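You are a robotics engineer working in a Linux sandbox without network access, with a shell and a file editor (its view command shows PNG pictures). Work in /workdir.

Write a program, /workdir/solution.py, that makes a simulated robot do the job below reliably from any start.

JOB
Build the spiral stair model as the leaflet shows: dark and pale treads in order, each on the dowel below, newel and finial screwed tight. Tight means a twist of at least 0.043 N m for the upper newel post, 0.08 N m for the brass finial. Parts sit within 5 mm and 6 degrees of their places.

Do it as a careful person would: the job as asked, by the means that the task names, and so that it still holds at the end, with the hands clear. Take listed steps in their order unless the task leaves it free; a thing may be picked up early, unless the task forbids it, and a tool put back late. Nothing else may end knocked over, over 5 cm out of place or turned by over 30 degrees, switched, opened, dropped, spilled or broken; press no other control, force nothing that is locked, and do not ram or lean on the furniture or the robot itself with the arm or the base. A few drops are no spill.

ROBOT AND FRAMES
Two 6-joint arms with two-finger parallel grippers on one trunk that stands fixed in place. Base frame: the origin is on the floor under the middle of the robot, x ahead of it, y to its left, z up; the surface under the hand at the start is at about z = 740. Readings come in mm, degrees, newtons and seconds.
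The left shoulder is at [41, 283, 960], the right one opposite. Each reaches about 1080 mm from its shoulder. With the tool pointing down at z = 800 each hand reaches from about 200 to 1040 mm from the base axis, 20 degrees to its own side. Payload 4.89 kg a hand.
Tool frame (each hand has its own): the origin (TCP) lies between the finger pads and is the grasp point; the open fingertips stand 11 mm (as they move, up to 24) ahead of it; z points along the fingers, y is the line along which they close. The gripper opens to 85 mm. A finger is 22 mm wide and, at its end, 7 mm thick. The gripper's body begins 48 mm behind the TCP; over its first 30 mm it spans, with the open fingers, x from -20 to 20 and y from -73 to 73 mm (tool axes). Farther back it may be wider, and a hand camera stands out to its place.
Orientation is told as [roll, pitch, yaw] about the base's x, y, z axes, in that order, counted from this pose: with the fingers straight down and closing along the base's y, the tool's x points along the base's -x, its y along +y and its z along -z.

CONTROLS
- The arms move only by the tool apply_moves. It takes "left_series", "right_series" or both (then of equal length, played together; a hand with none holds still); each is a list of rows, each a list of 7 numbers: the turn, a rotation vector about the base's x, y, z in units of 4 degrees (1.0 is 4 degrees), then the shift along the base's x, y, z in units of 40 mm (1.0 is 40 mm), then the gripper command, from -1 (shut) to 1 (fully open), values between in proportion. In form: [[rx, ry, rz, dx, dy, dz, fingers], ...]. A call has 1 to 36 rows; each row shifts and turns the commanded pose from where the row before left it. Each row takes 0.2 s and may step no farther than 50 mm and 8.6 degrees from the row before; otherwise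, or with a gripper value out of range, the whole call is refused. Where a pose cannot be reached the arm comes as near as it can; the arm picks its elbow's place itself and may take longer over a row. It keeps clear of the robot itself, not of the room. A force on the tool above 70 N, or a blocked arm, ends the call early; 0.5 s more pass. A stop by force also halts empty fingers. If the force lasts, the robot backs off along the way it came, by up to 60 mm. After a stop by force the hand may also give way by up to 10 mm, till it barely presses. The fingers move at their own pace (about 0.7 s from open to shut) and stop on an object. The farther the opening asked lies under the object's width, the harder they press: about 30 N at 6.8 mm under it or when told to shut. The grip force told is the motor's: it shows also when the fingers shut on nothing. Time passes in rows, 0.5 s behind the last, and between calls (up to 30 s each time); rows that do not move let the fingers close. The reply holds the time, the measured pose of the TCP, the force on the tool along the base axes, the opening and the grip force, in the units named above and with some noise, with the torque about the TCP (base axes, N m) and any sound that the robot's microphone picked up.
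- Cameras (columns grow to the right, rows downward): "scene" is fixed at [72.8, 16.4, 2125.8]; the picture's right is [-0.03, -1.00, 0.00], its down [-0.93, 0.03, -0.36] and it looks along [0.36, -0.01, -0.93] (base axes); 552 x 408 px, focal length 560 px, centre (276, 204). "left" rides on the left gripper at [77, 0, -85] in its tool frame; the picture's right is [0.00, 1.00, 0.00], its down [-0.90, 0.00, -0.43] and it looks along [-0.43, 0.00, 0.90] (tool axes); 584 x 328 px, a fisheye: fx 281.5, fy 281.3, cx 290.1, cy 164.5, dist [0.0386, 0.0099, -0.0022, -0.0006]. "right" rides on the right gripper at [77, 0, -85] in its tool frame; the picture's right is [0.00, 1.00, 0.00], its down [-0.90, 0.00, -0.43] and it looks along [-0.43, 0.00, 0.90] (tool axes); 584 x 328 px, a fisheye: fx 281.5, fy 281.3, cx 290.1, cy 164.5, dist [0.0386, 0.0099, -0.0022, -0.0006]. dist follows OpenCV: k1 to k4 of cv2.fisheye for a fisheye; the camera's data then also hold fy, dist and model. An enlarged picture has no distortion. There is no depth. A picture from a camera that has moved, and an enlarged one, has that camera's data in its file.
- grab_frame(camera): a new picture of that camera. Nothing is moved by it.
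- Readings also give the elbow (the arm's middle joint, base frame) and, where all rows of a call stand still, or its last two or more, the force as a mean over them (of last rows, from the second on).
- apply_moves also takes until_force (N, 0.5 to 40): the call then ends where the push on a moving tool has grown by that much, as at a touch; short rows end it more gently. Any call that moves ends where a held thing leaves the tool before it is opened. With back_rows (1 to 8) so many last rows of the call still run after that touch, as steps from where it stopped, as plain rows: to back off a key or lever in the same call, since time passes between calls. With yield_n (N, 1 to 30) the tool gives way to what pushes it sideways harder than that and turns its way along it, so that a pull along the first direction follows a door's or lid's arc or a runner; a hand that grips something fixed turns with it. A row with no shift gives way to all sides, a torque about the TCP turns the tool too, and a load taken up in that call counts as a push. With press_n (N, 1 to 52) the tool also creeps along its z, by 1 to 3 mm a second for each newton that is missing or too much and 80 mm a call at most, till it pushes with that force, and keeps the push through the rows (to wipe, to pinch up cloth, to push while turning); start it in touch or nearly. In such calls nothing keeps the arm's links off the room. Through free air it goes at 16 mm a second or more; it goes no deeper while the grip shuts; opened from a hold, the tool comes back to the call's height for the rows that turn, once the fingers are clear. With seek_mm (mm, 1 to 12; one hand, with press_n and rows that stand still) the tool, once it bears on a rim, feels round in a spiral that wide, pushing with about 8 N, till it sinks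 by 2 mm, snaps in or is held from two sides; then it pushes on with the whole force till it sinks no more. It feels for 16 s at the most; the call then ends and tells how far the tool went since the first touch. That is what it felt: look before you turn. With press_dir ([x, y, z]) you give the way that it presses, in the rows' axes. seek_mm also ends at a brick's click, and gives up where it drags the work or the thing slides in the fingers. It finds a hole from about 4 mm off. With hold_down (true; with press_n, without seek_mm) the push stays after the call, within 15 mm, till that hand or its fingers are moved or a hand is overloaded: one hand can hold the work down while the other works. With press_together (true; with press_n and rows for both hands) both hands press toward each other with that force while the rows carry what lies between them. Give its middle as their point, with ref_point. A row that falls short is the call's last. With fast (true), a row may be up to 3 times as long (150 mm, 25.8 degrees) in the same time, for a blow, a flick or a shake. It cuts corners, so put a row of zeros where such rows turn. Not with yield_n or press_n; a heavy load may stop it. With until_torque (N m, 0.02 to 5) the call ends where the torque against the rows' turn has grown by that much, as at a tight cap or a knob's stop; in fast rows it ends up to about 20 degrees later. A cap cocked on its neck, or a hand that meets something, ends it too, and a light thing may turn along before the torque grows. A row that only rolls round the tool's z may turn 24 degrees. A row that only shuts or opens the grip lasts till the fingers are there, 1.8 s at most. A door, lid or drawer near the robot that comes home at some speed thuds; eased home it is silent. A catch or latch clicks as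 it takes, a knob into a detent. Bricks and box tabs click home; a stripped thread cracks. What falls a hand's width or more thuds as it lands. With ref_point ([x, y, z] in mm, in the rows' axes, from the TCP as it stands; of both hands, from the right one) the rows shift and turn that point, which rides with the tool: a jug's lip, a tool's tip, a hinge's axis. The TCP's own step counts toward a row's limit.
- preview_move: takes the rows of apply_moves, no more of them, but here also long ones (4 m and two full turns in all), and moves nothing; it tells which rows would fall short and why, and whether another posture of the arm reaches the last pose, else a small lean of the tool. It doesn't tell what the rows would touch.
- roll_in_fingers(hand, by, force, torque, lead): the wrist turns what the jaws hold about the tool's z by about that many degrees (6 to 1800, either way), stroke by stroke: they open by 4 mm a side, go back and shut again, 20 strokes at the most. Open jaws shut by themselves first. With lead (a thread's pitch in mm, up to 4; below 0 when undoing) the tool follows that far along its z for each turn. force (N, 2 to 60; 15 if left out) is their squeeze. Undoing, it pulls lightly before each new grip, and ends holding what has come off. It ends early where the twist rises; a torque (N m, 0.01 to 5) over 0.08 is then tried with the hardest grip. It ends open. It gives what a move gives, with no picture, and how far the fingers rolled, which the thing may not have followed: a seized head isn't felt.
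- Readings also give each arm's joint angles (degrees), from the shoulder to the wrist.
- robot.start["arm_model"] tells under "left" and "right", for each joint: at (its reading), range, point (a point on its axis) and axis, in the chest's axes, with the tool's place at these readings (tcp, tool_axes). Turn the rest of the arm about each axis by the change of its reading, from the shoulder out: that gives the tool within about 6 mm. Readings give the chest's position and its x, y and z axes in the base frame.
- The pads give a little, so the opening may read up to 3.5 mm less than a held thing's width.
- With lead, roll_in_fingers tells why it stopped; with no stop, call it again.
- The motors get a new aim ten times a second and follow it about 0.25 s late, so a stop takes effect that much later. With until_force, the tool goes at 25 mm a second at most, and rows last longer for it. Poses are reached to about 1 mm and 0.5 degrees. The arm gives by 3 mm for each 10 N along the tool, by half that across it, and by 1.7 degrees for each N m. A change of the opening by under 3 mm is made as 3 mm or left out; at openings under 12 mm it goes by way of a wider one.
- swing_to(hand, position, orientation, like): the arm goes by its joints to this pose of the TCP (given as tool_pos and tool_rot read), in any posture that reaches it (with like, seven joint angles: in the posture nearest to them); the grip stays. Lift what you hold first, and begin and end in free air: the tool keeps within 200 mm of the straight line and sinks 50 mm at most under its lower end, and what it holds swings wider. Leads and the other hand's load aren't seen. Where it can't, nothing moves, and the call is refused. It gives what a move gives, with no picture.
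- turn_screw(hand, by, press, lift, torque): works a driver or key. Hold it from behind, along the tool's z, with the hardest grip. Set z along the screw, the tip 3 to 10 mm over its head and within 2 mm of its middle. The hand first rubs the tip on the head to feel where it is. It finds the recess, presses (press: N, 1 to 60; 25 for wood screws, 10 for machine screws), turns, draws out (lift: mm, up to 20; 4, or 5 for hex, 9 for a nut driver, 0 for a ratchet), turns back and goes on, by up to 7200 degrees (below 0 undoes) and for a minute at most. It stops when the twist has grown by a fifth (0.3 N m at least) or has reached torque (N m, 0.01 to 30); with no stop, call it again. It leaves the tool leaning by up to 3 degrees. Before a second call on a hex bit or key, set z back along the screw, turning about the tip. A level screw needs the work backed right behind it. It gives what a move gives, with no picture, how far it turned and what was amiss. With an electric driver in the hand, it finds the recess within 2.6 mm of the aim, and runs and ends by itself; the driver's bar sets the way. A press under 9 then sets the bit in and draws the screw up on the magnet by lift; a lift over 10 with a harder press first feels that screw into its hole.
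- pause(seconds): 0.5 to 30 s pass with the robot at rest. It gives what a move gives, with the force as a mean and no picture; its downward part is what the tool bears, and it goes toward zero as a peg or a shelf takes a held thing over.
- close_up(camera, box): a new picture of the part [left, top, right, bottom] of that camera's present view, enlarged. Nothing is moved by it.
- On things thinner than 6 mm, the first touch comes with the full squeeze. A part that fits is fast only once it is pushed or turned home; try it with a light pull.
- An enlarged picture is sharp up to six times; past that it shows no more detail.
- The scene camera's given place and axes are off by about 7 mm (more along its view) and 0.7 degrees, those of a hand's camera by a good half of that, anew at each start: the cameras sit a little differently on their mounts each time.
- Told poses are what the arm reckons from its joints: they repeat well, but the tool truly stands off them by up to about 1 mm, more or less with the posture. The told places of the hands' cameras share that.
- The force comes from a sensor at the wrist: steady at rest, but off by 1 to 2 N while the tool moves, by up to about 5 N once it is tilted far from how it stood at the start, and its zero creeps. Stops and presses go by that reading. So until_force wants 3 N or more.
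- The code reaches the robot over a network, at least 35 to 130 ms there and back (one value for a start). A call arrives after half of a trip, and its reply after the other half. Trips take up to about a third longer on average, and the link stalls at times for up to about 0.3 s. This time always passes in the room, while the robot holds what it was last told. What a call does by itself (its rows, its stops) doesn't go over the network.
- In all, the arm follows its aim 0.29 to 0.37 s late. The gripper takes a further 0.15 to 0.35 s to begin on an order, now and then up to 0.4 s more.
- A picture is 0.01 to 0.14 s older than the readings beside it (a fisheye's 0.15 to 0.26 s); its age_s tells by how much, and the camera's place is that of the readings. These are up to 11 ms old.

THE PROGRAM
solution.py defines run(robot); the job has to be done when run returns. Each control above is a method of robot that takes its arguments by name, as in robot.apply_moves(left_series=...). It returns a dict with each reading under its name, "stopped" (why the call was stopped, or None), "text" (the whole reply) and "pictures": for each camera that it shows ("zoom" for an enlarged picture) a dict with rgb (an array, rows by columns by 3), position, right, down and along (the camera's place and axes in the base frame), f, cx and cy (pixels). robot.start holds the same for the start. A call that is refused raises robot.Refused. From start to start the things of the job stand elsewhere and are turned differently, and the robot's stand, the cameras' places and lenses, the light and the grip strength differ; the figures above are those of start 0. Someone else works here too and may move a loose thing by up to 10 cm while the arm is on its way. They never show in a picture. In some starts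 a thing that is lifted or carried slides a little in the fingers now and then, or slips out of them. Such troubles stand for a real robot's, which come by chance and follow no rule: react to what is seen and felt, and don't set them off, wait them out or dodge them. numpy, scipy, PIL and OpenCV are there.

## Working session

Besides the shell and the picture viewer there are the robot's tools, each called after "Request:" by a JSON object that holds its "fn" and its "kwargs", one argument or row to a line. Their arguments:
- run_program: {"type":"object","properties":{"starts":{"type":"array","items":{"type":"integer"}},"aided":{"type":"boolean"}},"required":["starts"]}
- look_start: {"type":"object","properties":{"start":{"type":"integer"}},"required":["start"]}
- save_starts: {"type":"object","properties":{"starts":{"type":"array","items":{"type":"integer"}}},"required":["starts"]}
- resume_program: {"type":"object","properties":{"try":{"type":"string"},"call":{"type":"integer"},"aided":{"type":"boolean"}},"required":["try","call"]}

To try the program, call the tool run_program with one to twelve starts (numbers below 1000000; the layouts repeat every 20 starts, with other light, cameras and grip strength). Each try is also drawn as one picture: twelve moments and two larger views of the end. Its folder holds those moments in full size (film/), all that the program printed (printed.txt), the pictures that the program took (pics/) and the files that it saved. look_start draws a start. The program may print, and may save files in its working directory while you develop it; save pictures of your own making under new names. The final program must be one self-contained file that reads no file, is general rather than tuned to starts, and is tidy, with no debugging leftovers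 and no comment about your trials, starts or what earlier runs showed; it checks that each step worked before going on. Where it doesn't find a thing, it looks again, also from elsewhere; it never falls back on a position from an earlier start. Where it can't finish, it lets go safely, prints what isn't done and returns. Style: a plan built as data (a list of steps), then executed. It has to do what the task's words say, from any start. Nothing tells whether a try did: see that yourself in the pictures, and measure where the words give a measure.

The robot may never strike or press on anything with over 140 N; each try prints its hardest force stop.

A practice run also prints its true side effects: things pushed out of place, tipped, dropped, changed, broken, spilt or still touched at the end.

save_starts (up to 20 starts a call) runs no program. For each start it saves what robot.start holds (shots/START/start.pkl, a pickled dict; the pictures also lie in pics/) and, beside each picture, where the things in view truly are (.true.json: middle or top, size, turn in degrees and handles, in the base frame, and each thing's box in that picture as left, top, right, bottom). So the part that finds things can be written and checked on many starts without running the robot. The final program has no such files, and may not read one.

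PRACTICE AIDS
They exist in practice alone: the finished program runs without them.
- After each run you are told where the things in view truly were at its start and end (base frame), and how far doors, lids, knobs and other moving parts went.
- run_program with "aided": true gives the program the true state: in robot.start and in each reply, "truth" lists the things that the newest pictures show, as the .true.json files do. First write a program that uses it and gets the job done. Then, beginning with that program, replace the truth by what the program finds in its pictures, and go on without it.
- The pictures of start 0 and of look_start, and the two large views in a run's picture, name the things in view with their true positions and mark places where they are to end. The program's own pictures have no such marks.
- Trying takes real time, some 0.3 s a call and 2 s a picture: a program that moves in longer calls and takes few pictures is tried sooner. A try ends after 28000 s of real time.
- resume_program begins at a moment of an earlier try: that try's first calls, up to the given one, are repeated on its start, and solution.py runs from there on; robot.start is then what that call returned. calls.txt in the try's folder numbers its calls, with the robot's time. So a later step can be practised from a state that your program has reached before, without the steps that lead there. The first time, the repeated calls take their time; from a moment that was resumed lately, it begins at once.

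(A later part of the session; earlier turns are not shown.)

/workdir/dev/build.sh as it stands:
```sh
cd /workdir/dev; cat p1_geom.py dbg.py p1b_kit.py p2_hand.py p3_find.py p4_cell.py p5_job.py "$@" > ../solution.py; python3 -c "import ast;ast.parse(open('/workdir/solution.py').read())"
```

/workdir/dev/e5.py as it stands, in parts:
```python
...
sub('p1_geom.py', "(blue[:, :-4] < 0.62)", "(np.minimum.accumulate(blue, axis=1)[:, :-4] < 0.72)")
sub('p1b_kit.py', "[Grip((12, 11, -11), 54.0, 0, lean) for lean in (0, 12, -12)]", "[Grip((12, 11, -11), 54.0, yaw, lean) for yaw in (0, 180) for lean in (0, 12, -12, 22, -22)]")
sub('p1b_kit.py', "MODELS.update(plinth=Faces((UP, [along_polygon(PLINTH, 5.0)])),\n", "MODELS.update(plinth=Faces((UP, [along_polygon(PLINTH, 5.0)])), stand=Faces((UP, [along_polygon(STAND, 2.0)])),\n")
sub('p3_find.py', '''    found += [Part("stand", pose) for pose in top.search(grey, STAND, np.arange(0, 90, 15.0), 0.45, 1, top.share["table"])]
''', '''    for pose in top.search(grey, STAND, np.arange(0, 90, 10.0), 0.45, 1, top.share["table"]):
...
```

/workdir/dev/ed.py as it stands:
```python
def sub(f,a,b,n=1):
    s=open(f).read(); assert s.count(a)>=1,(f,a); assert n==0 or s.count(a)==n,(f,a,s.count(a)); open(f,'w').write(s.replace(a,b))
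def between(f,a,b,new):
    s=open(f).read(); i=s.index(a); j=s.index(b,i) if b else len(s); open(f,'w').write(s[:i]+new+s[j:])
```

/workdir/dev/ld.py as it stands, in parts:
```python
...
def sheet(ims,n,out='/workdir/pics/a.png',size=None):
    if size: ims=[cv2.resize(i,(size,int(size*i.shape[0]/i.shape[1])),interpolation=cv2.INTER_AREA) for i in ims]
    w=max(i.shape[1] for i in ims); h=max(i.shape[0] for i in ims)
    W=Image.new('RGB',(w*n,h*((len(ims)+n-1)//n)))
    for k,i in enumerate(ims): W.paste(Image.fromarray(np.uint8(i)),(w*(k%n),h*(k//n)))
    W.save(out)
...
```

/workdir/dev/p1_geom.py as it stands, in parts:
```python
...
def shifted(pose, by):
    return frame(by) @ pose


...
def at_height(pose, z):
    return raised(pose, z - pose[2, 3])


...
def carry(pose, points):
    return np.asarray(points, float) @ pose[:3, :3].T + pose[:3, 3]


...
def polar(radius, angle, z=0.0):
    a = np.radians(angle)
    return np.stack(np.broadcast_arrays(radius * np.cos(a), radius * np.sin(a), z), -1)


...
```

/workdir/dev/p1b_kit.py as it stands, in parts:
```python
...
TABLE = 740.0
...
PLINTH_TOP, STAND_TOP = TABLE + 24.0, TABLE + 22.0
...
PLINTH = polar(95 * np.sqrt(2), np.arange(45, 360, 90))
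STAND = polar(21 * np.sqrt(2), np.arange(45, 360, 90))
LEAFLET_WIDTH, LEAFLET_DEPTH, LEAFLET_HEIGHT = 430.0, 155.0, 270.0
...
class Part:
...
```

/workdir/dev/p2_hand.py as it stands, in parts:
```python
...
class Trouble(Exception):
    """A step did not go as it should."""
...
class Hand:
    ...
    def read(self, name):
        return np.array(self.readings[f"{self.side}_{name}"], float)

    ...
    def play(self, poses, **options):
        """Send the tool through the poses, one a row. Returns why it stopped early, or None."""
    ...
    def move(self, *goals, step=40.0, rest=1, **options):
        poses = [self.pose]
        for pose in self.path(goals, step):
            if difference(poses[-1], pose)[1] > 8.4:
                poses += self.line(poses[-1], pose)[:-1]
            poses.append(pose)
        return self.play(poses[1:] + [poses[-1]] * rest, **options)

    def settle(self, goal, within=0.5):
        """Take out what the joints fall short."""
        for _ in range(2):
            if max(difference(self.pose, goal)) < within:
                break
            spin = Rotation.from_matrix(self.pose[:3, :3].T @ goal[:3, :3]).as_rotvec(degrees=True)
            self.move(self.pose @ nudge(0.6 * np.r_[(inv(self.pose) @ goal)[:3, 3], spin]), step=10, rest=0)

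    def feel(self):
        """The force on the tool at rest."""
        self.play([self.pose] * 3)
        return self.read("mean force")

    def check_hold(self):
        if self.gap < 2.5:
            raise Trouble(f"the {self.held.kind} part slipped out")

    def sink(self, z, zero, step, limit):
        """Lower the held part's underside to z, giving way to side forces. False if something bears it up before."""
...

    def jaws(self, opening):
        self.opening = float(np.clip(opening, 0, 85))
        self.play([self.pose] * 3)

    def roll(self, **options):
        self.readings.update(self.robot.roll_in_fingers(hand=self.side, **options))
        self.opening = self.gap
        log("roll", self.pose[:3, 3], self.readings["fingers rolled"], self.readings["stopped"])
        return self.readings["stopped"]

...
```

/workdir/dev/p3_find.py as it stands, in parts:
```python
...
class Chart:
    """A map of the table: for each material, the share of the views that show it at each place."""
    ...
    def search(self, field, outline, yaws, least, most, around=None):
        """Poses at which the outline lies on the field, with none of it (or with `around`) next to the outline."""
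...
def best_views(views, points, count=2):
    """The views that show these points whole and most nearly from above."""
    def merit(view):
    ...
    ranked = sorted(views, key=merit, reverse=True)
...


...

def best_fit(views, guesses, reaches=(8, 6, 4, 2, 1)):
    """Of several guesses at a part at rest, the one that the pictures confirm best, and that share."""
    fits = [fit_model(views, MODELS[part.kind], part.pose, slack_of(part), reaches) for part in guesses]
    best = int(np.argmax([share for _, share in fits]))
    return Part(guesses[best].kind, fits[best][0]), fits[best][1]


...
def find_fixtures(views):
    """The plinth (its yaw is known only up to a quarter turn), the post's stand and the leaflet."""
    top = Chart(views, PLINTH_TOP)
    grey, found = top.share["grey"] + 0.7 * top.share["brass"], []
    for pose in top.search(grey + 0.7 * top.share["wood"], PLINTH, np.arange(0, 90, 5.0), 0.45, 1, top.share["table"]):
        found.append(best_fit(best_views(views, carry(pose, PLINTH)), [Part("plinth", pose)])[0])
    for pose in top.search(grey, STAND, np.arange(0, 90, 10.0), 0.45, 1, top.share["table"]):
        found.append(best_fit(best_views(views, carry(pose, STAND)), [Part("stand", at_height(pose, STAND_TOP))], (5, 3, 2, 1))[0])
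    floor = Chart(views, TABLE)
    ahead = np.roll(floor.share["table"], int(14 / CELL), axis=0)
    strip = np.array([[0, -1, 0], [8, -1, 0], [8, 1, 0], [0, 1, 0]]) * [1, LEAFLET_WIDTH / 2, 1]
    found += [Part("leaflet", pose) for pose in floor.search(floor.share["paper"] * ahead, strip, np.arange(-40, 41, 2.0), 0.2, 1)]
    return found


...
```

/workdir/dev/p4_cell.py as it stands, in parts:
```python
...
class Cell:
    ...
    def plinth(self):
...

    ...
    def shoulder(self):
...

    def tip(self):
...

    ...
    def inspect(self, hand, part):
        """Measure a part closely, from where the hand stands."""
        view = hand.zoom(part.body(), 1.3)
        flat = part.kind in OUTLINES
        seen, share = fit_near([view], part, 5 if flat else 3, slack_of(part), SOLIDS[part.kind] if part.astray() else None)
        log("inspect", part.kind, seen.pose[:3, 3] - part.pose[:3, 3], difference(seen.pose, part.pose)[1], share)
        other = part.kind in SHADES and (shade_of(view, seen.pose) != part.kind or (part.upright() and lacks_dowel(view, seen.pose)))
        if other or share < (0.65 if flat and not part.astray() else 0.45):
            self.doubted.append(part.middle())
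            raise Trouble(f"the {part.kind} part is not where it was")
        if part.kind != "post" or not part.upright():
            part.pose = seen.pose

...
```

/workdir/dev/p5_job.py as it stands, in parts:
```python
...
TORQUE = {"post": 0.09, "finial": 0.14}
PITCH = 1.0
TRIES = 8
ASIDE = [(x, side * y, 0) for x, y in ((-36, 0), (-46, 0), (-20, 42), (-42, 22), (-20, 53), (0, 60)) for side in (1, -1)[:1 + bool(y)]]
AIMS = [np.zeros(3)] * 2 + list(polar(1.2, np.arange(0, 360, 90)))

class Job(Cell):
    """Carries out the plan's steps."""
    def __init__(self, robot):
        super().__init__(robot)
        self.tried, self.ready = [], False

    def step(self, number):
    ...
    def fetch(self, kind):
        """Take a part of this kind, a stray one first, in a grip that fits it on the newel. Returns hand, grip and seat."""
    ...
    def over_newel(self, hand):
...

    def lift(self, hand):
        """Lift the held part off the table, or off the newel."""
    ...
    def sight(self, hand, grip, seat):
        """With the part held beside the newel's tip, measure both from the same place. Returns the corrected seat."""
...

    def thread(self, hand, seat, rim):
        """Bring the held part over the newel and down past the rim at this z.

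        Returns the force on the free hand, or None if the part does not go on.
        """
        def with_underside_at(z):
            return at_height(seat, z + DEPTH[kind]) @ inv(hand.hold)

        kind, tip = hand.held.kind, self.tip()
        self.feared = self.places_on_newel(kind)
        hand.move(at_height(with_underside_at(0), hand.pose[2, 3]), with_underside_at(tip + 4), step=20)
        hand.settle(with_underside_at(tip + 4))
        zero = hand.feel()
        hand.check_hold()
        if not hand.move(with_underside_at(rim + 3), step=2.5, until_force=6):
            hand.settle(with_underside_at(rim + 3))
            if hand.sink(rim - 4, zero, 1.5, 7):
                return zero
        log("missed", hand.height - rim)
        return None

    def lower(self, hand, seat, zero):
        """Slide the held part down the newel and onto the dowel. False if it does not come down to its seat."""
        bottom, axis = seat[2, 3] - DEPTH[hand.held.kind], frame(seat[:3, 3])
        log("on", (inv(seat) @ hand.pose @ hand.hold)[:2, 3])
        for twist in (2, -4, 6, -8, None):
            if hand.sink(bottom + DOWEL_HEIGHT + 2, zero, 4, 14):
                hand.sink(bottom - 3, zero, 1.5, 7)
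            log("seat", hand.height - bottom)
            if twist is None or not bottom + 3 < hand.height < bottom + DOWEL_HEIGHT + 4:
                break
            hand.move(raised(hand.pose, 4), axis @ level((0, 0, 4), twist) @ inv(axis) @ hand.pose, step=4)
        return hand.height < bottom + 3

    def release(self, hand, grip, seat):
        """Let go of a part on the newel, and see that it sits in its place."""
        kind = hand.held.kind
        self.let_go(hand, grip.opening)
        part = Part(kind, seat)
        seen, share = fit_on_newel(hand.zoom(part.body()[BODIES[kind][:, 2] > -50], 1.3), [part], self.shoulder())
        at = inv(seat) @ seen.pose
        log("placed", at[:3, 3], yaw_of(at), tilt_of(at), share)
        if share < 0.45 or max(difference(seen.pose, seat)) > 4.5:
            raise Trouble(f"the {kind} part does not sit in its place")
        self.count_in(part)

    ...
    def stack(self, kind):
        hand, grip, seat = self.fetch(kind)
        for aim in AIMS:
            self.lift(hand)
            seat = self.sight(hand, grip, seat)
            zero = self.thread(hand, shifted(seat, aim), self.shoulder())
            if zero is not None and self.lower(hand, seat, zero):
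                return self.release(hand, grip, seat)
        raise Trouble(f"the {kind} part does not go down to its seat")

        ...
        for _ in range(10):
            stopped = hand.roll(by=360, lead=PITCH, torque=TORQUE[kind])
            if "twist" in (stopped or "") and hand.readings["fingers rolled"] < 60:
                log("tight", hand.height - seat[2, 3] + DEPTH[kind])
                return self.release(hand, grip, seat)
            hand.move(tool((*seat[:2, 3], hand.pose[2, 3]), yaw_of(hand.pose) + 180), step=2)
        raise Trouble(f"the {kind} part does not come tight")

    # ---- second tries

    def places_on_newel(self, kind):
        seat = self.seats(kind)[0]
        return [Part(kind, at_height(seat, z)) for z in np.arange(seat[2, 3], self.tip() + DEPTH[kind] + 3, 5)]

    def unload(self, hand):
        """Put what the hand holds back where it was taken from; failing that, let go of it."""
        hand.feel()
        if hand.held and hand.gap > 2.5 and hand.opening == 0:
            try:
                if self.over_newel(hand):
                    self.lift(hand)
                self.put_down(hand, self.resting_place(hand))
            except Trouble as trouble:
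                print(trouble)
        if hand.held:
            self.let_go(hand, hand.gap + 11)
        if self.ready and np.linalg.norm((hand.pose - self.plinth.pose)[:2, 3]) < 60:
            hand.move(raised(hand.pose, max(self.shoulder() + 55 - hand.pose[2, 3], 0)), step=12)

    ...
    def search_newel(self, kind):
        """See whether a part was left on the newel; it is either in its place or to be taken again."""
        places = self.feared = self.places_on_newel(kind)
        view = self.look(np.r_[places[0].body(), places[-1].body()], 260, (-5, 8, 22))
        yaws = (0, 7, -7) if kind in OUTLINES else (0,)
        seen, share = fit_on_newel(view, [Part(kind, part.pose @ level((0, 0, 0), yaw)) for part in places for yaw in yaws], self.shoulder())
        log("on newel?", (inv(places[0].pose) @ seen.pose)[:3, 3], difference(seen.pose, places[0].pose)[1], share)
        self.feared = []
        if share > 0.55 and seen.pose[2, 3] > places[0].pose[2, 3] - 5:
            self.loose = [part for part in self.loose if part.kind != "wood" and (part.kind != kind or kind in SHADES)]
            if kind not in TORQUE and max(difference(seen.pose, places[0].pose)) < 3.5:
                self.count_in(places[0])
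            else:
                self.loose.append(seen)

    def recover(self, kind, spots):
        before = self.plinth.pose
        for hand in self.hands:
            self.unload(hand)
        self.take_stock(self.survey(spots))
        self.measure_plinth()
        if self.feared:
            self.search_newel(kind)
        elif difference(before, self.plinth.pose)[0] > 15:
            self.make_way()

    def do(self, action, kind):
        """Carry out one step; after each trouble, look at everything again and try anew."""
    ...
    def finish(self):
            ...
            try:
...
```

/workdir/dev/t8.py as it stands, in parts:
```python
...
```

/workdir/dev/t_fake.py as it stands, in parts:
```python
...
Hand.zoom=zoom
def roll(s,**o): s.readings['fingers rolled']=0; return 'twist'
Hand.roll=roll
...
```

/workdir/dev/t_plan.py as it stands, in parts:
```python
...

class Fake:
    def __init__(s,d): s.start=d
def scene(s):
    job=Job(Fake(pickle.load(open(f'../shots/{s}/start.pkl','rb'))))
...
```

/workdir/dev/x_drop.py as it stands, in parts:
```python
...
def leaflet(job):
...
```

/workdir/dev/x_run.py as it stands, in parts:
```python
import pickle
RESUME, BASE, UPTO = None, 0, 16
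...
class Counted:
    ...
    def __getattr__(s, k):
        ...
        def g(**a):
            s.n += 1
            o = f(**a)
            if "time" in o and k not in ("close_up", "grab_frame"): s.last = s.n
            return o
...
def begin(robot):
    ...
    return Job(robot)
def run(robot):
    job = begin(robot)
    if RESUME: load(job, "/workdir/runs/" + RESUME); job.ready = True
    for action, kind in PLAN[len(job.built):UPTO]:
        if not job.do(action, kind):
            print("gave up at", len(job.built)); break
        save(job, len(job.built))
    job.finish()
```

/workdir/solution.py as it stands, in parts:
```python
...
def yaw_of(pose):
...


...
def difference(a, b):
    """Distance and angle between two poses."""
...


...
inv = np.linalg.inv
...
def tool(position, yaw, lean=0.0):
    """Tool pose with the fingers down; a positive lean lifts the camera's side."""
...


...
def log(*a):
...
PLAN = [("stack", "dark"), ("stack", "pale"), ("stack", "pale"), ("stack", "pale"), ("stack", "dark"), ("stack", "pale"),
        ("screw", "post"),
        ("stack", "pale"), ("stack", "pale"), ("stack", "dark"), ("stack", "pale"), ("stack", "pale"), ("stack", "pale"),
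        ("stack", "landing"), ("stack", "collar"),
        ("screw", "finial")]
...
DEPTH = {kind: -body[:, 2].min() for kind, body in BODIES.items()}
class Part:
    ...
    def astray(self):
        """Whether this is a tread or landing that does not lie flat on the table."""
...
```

View /workdir/pics/a.png

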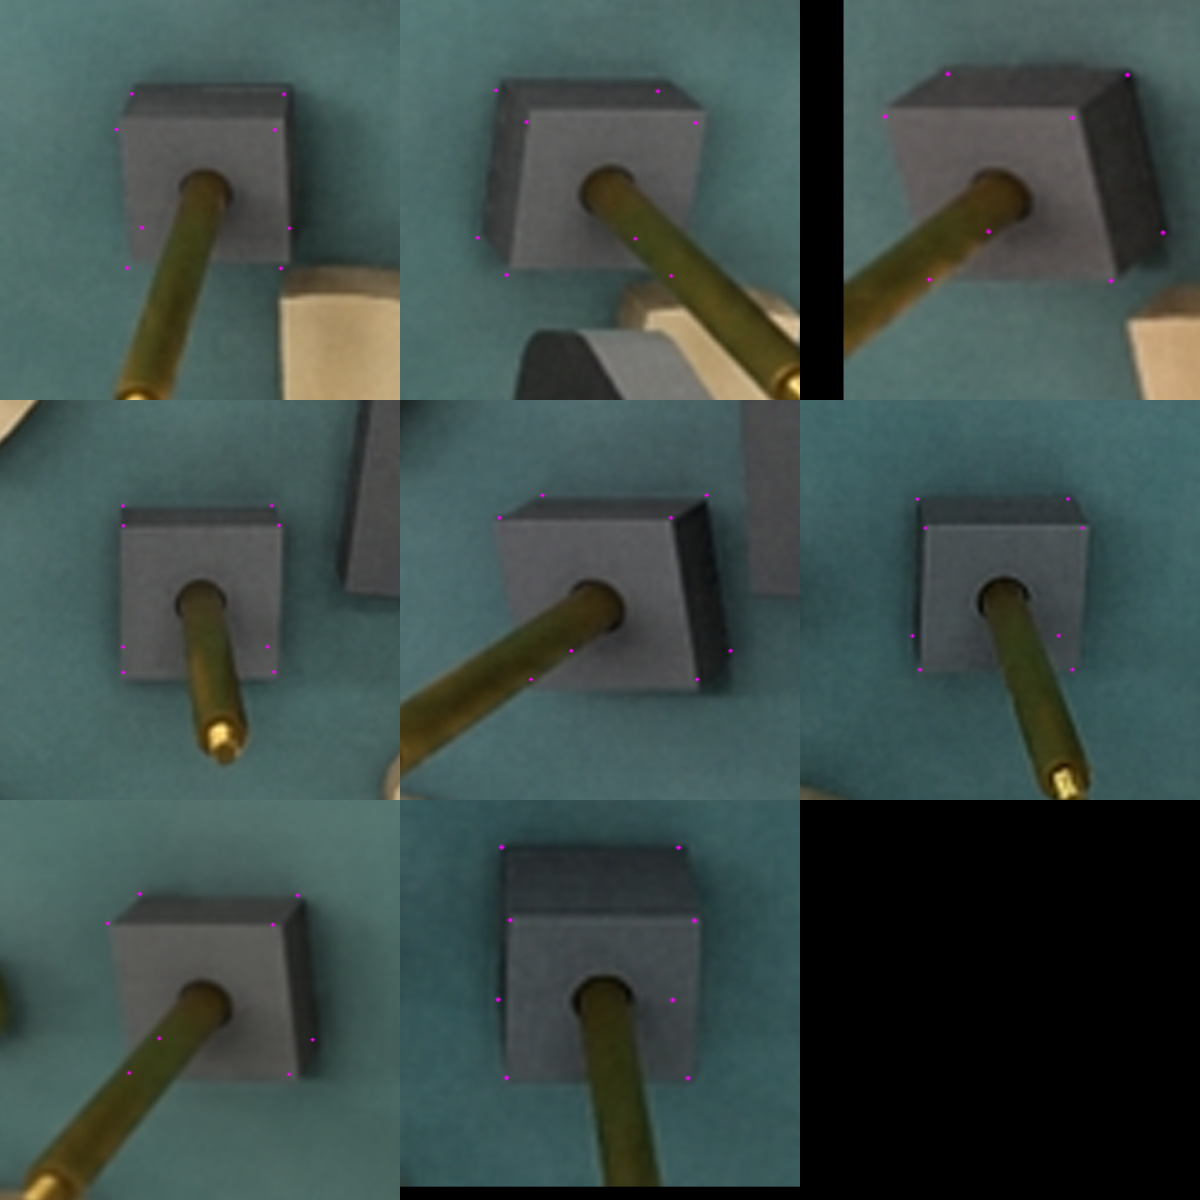

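```bash
cd /workdir/dev; python3 - <<'E'
from ed import *
sub('p1b_kit.py', "STAND = polar(21 *", "STAND = polar(22 *")
sub('p3_find.py', '''    top = Chart(views, PLINTH_TOP)
    grey, found = top.share["grey"] + 0.7 * top.share["brass"], []
    for pose in top.search(grey + 0.7 * top.share["wood"], PLINTH''', '''    top, floor, found = Chart(views, PLINTH_TOP), Chart(views, TABLE), []
    grey, footprint = (chart.share["grey"] + 0.7 * chart.share["brass"] for chart in (top, floor))
    for pose in top.search(grey + 0.7 * top.share["wood"], PLINTH''')
sub('p3_find.py', "top.search(grey, STAND,", "top.search((grey + footprint) / 2, STAND,")
sub('p3_find.py', "    floor = Chart(views, TABLE)\n    ahead", "    ahead")
E
export OMP_NUM_THREADS=1; (python3 t8.py 0 > /tmp/a.txt 2>&1 & python3 t8.py 1 > /tmp/b.txt 2>&1; wait); cat /tmp/a.txt /tmp/b.txt | cut -c9- | paste - - | column -t -s$'\t'
```

```text
bash: column: command not found
```

```bash
cat /tmp/a.txt /tmp/b.txt | cut -c10- | paste - -
```

```text
100 [-2.  0.] 0 -> [1.1 0.7] -0.1 0.87	100 [-2.  0.] 0 -> [0.9 1. ] 0.1 0.88
102 [-2.  4.] 0 -> [-1.5  1.4] -0.1 0.66	102 [-2.  2.] 0 -> [-1.2  1.6] 0.2 0.73
104 [-2. -2.] 10 -> [ 1.3 -2. ] -0.2 0.86	104 [-4.  0.] 10 -> [ 0.9 -1.6] -0.1 0.91
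106 [-4.  0.] 0 -> [-0.9 -0.8] -0.2 0.87	106 [-4.  0.] 0 -> [-1.4 -0.9] 0.0 0.85
108 [0. 0.] 0 -> [1.2 1.1] 0.1 0.9	108 [0. 2.] 0 -> [1.1 1.5] 0.1 0.99
110 [-2. -2.] 0 -> [-1.1  1.1] -0.0 0.88	110 [-2.  0.] 0 -> [-1.   1.4] -0.0 0.99
112 [0. 0.] 0 -> [-0.6  0.3] 0.7 0.82	112 [ 0. -2.] 0 -> [-0.3  0. ] 0.0 0.98
114 [0. 2.] 0 -> [ 0.9 -0.2] -0.1 0.88	114 [0. 2.] 0 -> [ 0.8 -0.2] -0.1 0.89
116 [-4.  0.] 10 -> [-5.2  0.6] 0.2 0.5	116 [-4. -2.] 0 -> [-6.1  0.5] 0.0 0.59
118 [-4.  0.] 0 -> [-4.9  0.7] 0.2 0.48	118 [-2.  0.] 0 -> [0.8 0.8] -0.1 0.64
124 [-2.  2.] 0 -> [0.7 1.4] -0.1 0.85	124 [-2.  2.] 0 -> [0.8 1.3] -0.1 0.98
126 [-2.  2.] 0 -> [0.2 1.1] 0.2 0.8	128 [ 0. -2.] 0 -> [ 0.7 -1.6] 0.3 0.92
128 [-2. -2.] 0 -> [ 0.5 -1.4] 0.0 0.99	130 [ 0. -2.] 0 -> [0.6 0.8] -0.1 0.85
130 [ 0. -2.] 0 -> [0.5 0.9] -0.1 0.98	132 [-2.  2.] 0 -> [-0.9  1.4] 0.0 0.81
132 [-2.  2.] 0 -> [-0.9  1.6] -0.0 0.99	134 [0. 4.] 0 -> [-0.9  1.3] 0.0 0.69
134 [0. 4.] 0 -> [-0.8  1.4] -0.1 0.69	136 [-8.  0.] 0 -> [-10.2   1.7] -0.1 0.57
136 [-6.  0.] 10 -> [-2.4  1.6] 0.2 0.85	103 [ 0. -2.] 0 -> [ 0.2 -0.5] 0.2 0.9
103 [-2. -2.] 0 -> [-0.1 -0.5] 0.2 0.99	105 [-2. -2.] 0 -> [-0.9 -0.1] -0.3 0.85
105 [-4.  2.] 0 -> [-0.8  0.1] -0.1 0.88	107 [-4.  2.] 0 -> [0.1 2.3] -0.1 0.85
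107 [-4.  4.] -10 -> [-0.1  2.1] 0.0 0.9	109 [-2. -2.] 0 -> [-0.8 -1. ] -0.0 0.93
109 [-4. -2.] 0 -> [-1.1 -1.1] 0.1 0.99	111 [0. 0.] 0 -> [-0.8 -1. ] 0.0 0.87
111 [-2.  0.] 0 -> [-1.3 -1.1] -0.1 0.87	113 [-4. -2.] 0 -> [-1.6 -0.3] 0.2 0.86
113 [-4. -2.] 0 -> [-1.8 -0.2] 0.0 0.98	115 [ 0. -4.] 0 -> [ 1.8 -4.8] 0.6 0.43
115 [ 0. -2.] 0 -> [ 1.7 -0.2] 0.1 0.82	117 [0. 2.] 0 -> [0.9 0.9] 0.1 0.7
117 [0. 4.] 0 -> [1.5 1.4] 0.1 0.62	119 [0. 0.] 0 -> [1.  2.5] 0.0 0.86
119 [0. 0.] 0 -> [0.9 2.5] 0.1 0.87	125 [-2. -2.] 0 -> [-0.6 -0.3] -0.1 0.84
125 [-2. -2.] 0 -> [-0.  -0.2] -0.1 0.99	127 [-2.  0.] 0 -> [ 1.5 -0.2] -0.1 0.82
129 [-2.  0.] 0 -> [-1.   0.3] 0.1 0.92	131 [-2.  2.] 0 -> [-1.9  1.3] -0.3 0.7
131 [-4.  2.] 0 -> [-1.9  0.7] -0.1 0.99	133 [-2. -2.] 0 -> [0.1 1.4] -0.2 0.89
133 [-2. -2.] 0 -> [0.1 1.9] 0.2 0.99	135 [0. 0.] 0 -> [1.1 1.1] 0.0 0.83
135 [0. 0.] 0 -> [1.4 1.2] -0.0 0.86	137 [0. 2.] 0 -> [0.8 0.4] -0.3 0.68
137 [0. 2.] 0 -> [0.7 1.7] -0.1 0.7	
```

```bash
cd /workdir/dev; python3 - <<'E'
from ed import *
sub('p3_find.py', '''        found.append(best_fit(best_views(views, carry(pose, STAND)), [Part("stand", at_height(pose, STAND_TOP))], (5, 3, 2, 1))[0])
''', '''        guesses = [Part("stand", shifted(at_height(pose, STAND_TOP), by)) for by in polar(4.0, np.arange(0, 360, 90))]
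        found.append(best_fit(best_views(views, carry(pose, STAND)), guesses, (5, 3, 2, 1))[0])
''')
E
export OMP_NUM_THREADS=1; (python3 t8.py 0 > /tmp/a.txt 2>&1 & python3 t8.py 1 > /tmp/b.txt 2>&1; wait); cat /tmp/a.txt /tmp/b.txt | sed 's/.*start\([0-9]*\).*->/\1/' | paste - - - -; cat ../runs/022_start126/calls.txt | grep -n "roll_in" | head -2; grep -rh -i "sound" ../runs/0*/calls.txt ../runs/0*/printed.txt | head -3
```

```text
100 [1.1 0.7] -0.1 0.87	100 [0.9 1. ] 0.1 0.88	102 [-1.5  1.4] -0.1 0.66	102 [1.  1.6] 0.1 0.73
104 [ 1.3 -2. ] -0.2 0.87	104 [ 0.9 -1.6] -0.1 0.91	106 [-0.9 -0.8] -0.2 0.87	106 [-1.4 -0.9] 0.1 0.87
108 [1.2 1.1] 0.1 0.9	108 [1.1 1.5] 0.1 0.99	110 [-1.1  1.1] -0.1 0.88	110 [-1.   1.4] -0.0 0.99
112 [-0.5  0.3] 0.7 0.82	112 [-0.3  0. ] 0.0 0.98	114 [ 0.9 -0.2] -0.0 0.88	114 [ 0.8 -0.2] -0.1 0.89
116 [1.5 0.7] 0.1 0.86	116 [1.5 0.5] 0.1 0.87	118 [1.2 0.7] -0.0 0.85	118 [0.8 0.8] -0.1 0.65
124 [0.7 1.4] -0.1 0.85	124 [0.8 1.3] -0.1 0.98	126 [1.2 1.1] 0.5 0.85	128 [ 0.7 -1.6] 0.3 0.92
128 [ 0.5 -1.4] 0.0 0.99	130 [0.6 0.8] -0.1 0.85	130 [0.5 0.9] -0.1 0.98	132 [-0.9  1.4] -0.0 0.81
132 [-0.9  1.6] -0.0 0.99	134 [-0.9  1.3] 0.1 0.69	134 [-0.8  1.3] -0.1 0.7	136 [-2.3  1.7] -0.0 0.85
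136 [-2.5  1.6] 0.2 0.85	103 [ 0.2 -0.5] 0.2 0.9	103 [-0.1 -0.5] 0.2 0.99	105 [-0.9 -0.1] -0.4 0.85
105 [-0.8  0.1] -0.0 0.87	107 [0.1 2.3] -0.1 0.85	107 [-0.1  2.1] 0.0 0.9	109 [-0.8 -1. ] -0.1 0.93
109 [-1.1 -1.1] 0.1 0.99	111 [-0.8 -1. ] 0.0 0.88	111 [-1.3 -1.1] -0.1 0.87	113 [-1.6 -0.3] 0.2 0.86
113 [-1.8 -0.2] 0.0 0.98	115 [ 1.8 -0.5] 0.2 0.85	115 [ 1.7 -0.2] 0.1 0.82	117 [1.  0.9] 0.1 0.7
117 [1.5 1.4] 0.1 0.62	119 [1.  2.5] -0.0 0.86	119 [0.9 2.5] 0.1 0.87	125 [-0.6 -0.3] -0.1 0.84
125 [-0.1 -0.2] -0.1 0.99	127 [ 1.5 -0.2] -0.1 0.82	129 [-1.   0.3] 0.1 0.92	131 [-0.8  1.3] -0.1 0.76
131 [-1.9  0.7] -0.1 0.99	133 [0.1 1.4] -0.2 0.89	133 [0.1 1.9] 0.2 0.99	135 [1.2 1.1] -0.1 0.84
135 [1.4 1.2] 0.0 0.86	137 [0.9 2. ] -0.4 0.68	137 [0.3 1. ] 0.1 0.89	
89:89 215.7 s roll_in_fingers
91:91 246.2 s roll_in_fingers
```

```bash
cd /workdir/dev; python3 - <<'E'
from ld import *
sheet([np.array(Image.open(f'../runs/022_start{n}/leaflet.png').convert('RGB')) for n in (126,127,128,129)],4)
print(Image.open('/workdir/pics/a.png').size)
E
```

```text
(2208, 408)
```

View /workdir/pics/a.png

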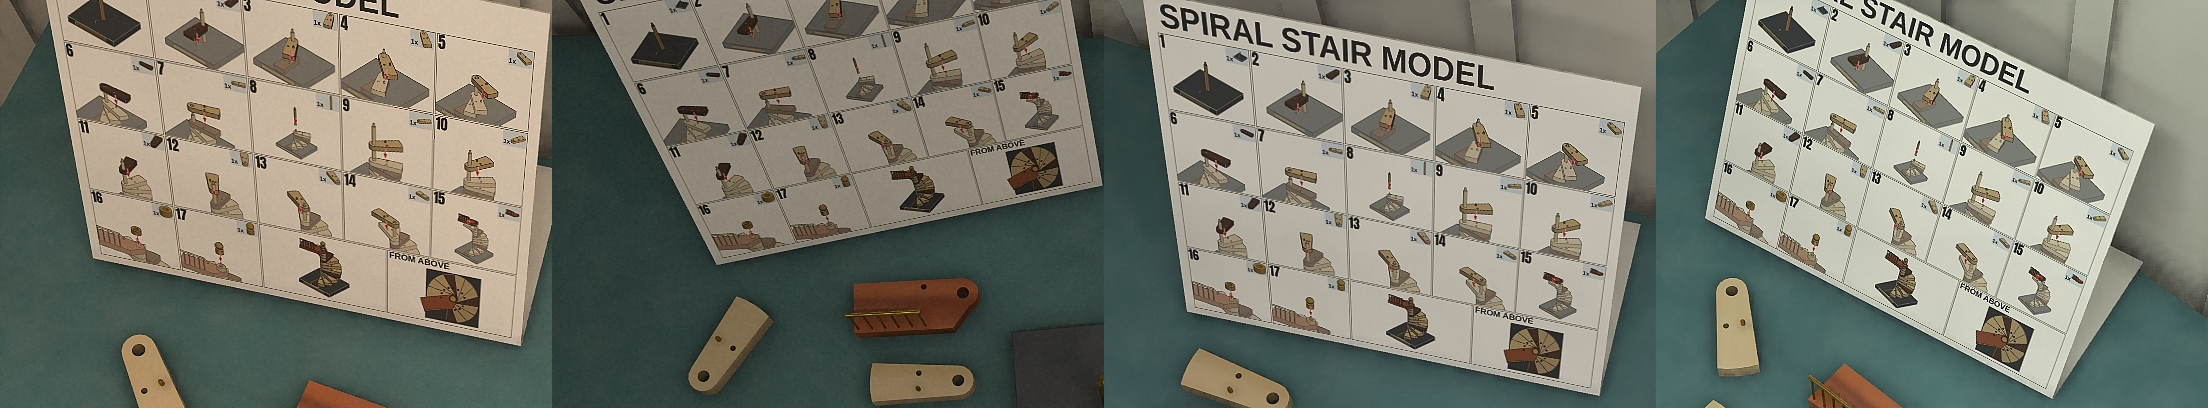

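```bash
cd /workdir/dev; cat > e6.py <<'E'
from ed import *
f='p5_job.py'
sub(f,"PITCH = 1.0\n","THREAD = {\"post\": 4.0, \"finial\": 6.0}\nPITCH = 1.0\n")
between(f,"    def thread(self, hand, seat, rim):","    def lower(self",'''    def approach(self, hand, seat, z):
        """Bring the held part over the newel and its underside down to z. Returns the force on the free hand."""
        def with_underside_at(height):
            return at_height(seat, height + DEPTH[hand.held.kind]) @ inv(hand.hold)

        above = with_underside_at(self.tip() + 4)
        self.feared = self.places_on_newel(hand.held.kind)
        hand.move(at_height(above, hand.pose[2, 3]), above, step=20)
        hand.settle(above)
        zero = hand.feel()
        hand.check_hold()
        if z < self.tip() and not hand.move(with_underside_at(z), step=2.5, until_force=6):
            hand.settle(with_underside_at(z))
        return zero

''')
between(f,"            zero = self.thread(hand, shifted(seat, aim), self.shoulder())","    # ---- second tries",'''            zero = self.approach(hand, shifted(seat, aim), self.shoulder() + 3)
            if hand.sink(self.shoulder() - 4, zero, 1.5, 7) and self.lower(hand, seat, zero):
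                return self.release(hand, grip, seat)
            log("missed", hand.height - self.shoulder())
        raise Trouble(f"the {kind} part does not go down to its seat")

    def set_on_stud(self, hand, grip, seat):
        """Lower the held part over the stud till its thread bears. Returns the corrected seat."""
        caught = self.shoulder() + THREAD[hand.held.kind] + 2.6
        for aim in AIMS:
            self.lift(hand)
            seat = self.sight(hand, grip, seat)
            zero = self.approach(hand, shifted(seat, aim + OFF), self.tip())
            hand.sink(self.shoulder(), zero, 1.0, 5)
            if hand.height > caught:
                log("too high", hand.height - self.shoulder(), hand.pose[:3, 3])
                hand.seek()
            if hand.height < caught:
                return seat
        raise Trouble(f"the {hand.held.kind} part does not go on the stud")

    def screw(self, kind):
        hand, grip, seat = self.fetch(kind)
        if not self.over_newel(hand):
            seat = self.set_on_stud(hand, grip, seat)
        log("caught", (inv(seat) @ hand.pose @ hand.hold)[:3, 3])
        self.feared = self.places_on_newel(kind)
        for _ in range(10):
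            stopped = hand.roll(by=360, lead=PITCH, torque=TORQUE[kind])
            if stopped and "twist" not in stopped:
                raise Trouble(f"the {kind} part could not be turned")
            if stopped and hand.readings["fingers rolled"] < 60:
                log("tight", hand.height - seat[2, 3] + DEPTH[kind])
                return self.release(hand, grip, seat)
            hand.move(tool((*seat[:2, 3], hand.pose[2, 3]), yaw_of(hand.pose) + 180), step=2)
        raise Trouble(f"the {kind} part does not come tight")

''')
sub(f,"TRIES = 8\n","TRIES = 8\nOFF = np.zeros(3)\n")
sub(f,"if share < 0.45 or max(difference(seen.pose, seat)) > 4.5:","if share < enough(kind) or max(difference(seen.pose, seat)) > 4.5:")
sub(f,"if share > 0.55 and seen","if share > enough(kind) + 0.1 and seen")
sub(f,"        before = self.plinth.pose\n","")
sub(f,"        elif difference(before, self.plinth.pose)[0] > 15:\n","        else:\n")
sub(f,"except Trouble as trouble:","except self.troubles as trouble:",0)
sub(f,"        self.tried, self.ready = [], False\n","        self.tried, self.ready, self.troubles = [], False, (Trouble, robot.Refused)\n")
sub('p4_cell.py',"share < (0.65 if flat and not part.astray() else 0.45)","share < (0.65 if flat and not part.astray() else enough(part.kind))")
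sub('p3_find.py',"def best_fit(",'''def enough(kind):
    """The share of a part's edges that a close look has to confirm; the finial mirrors what is round it."""
    return 0.28 if kind == "finial" else 0.45


def best_fit(''')
sub('p2_hand.py',"    def jaws(self",'''    def seek(self):
        """Feel round for the stud on whose rim the held part bears."""
        self.play([self.pose] * 2, press_n=4, seek_mm=4)
        log("seek", self.pose[:3, 3], [l for l in self.readings["text"].splitlines() if "mm" in l or "stop" in l])
        self.feel()
        self.check_hold()
        log("after seek", self.pose[:3, 3], self.read("mean force"))

    def jaws(self''')
open('p6_run.py','w').write('''

def run(robot):
    job = Job(robot)
    for action, kind in PLAN:
        if not job.do(action, kind):
            break
    job.finish()
    left = [f"{action} the {kind} part" for action, kind in PLAN[len(job.built):]]
    print("Not done: " + ", ".join(left) if left else "The stair is built, and the post and the finial are tight.")
''')
sub('x_run.py',"""            if "time" in o and""","""            for l in o.get("text", "").splitlines():
                if "sound" in l.lower() or "hear" in l.lower() or "microphone" in l.lower(): log("SOUND", k, o.get("time"), l[:200])
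            if "time" in o and""")
sub('x_run.py',"    job = begin(robot)\n","    global OFF\n    s = int(os.getcwd().split('start')[-1])\n    if s % 3 == 0: OFF = polar(2.6, 100 * s)\n    job = begin(robot)\n")
sub('x_run.py',"import pickle","import pickle, os")
E
python3 e6.py; grep -n "thread(" p*.py; sh build.sh x_run.py; python3 -m pyflakes ../solution.py 2>&1 | head; OMP_NUM_THREADS=1 python3 t_fake.py 4 7 3; grep -h "^roll" ../runs/0*/log.txt | cut -d']' -f2 | cut -d' ' -f3- | sort | uniq -c
```

```text
python3.13: No module named pyflakes
     69 None
      1 the grip shut on nothing
      9 the jaws are shut, and hold nothing
     26 the twist at the wrist rose to the torque asked forTraceback (most recent call last):
  File "/workdir/dev/t_fake.py", line 71, in <module>
    job=setup(s,seed); OUT.clear(); t0=time.time(); job.make_way(); OUT.append("|")
  File "/workdir/dev/t_fake.py", line 47, in setup
    rng=np.random.default_rng(seed*100+s); job=scene(s); job.ready=True
                                               ~~~~~^^^
  File "/workdir/dev/t_plan.py", line 6, in scene
    job=Job(Fake(pickle.load(open(f'../shots/{s}/start.pkl','rb'))))
  File "<string>", line 1402, in __init__
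AttributeError: 'Fake' object has no attribute 'Refused'
```

```bash
cd /workdir/dev; python3 - <<'E'
from ed import *
sub('p5_job.py','''            if stopped and "twist" not in stopped:
                raise Trouble(f"the {kind} part could not be turned")
            if stopped and hand.readings''','''            hand.check_hold()
            if "rose to the torque" in (stopped or "") and hand.readings''')
sub('t_plan.py',"class Fake:\n","class Fake:\n    Refused=ZeroDivisionError\n")
sub('t_fake.py',"return 'twist'","return 'rose to the torque'")
E
sh build.sh x_run.py;  OMP_NUM_THREADS=1 python3 t_fake.py 4 7 3
```

```text
7 | r32 r32 r30m(-20,42) r15(-20,42) r0 r0 r0 r44m(-20,53) l32 r32(-20,-42) l32 r32 r32 l22 r0(-20,42) r60> r0(-20,42) 18
3 | r32 r30m(-20,42) l32 r32 l32 l15 r0 r48 r32 r44m(-20,53) l32 l32 l32 l12 r0 r-30> r0 18
```

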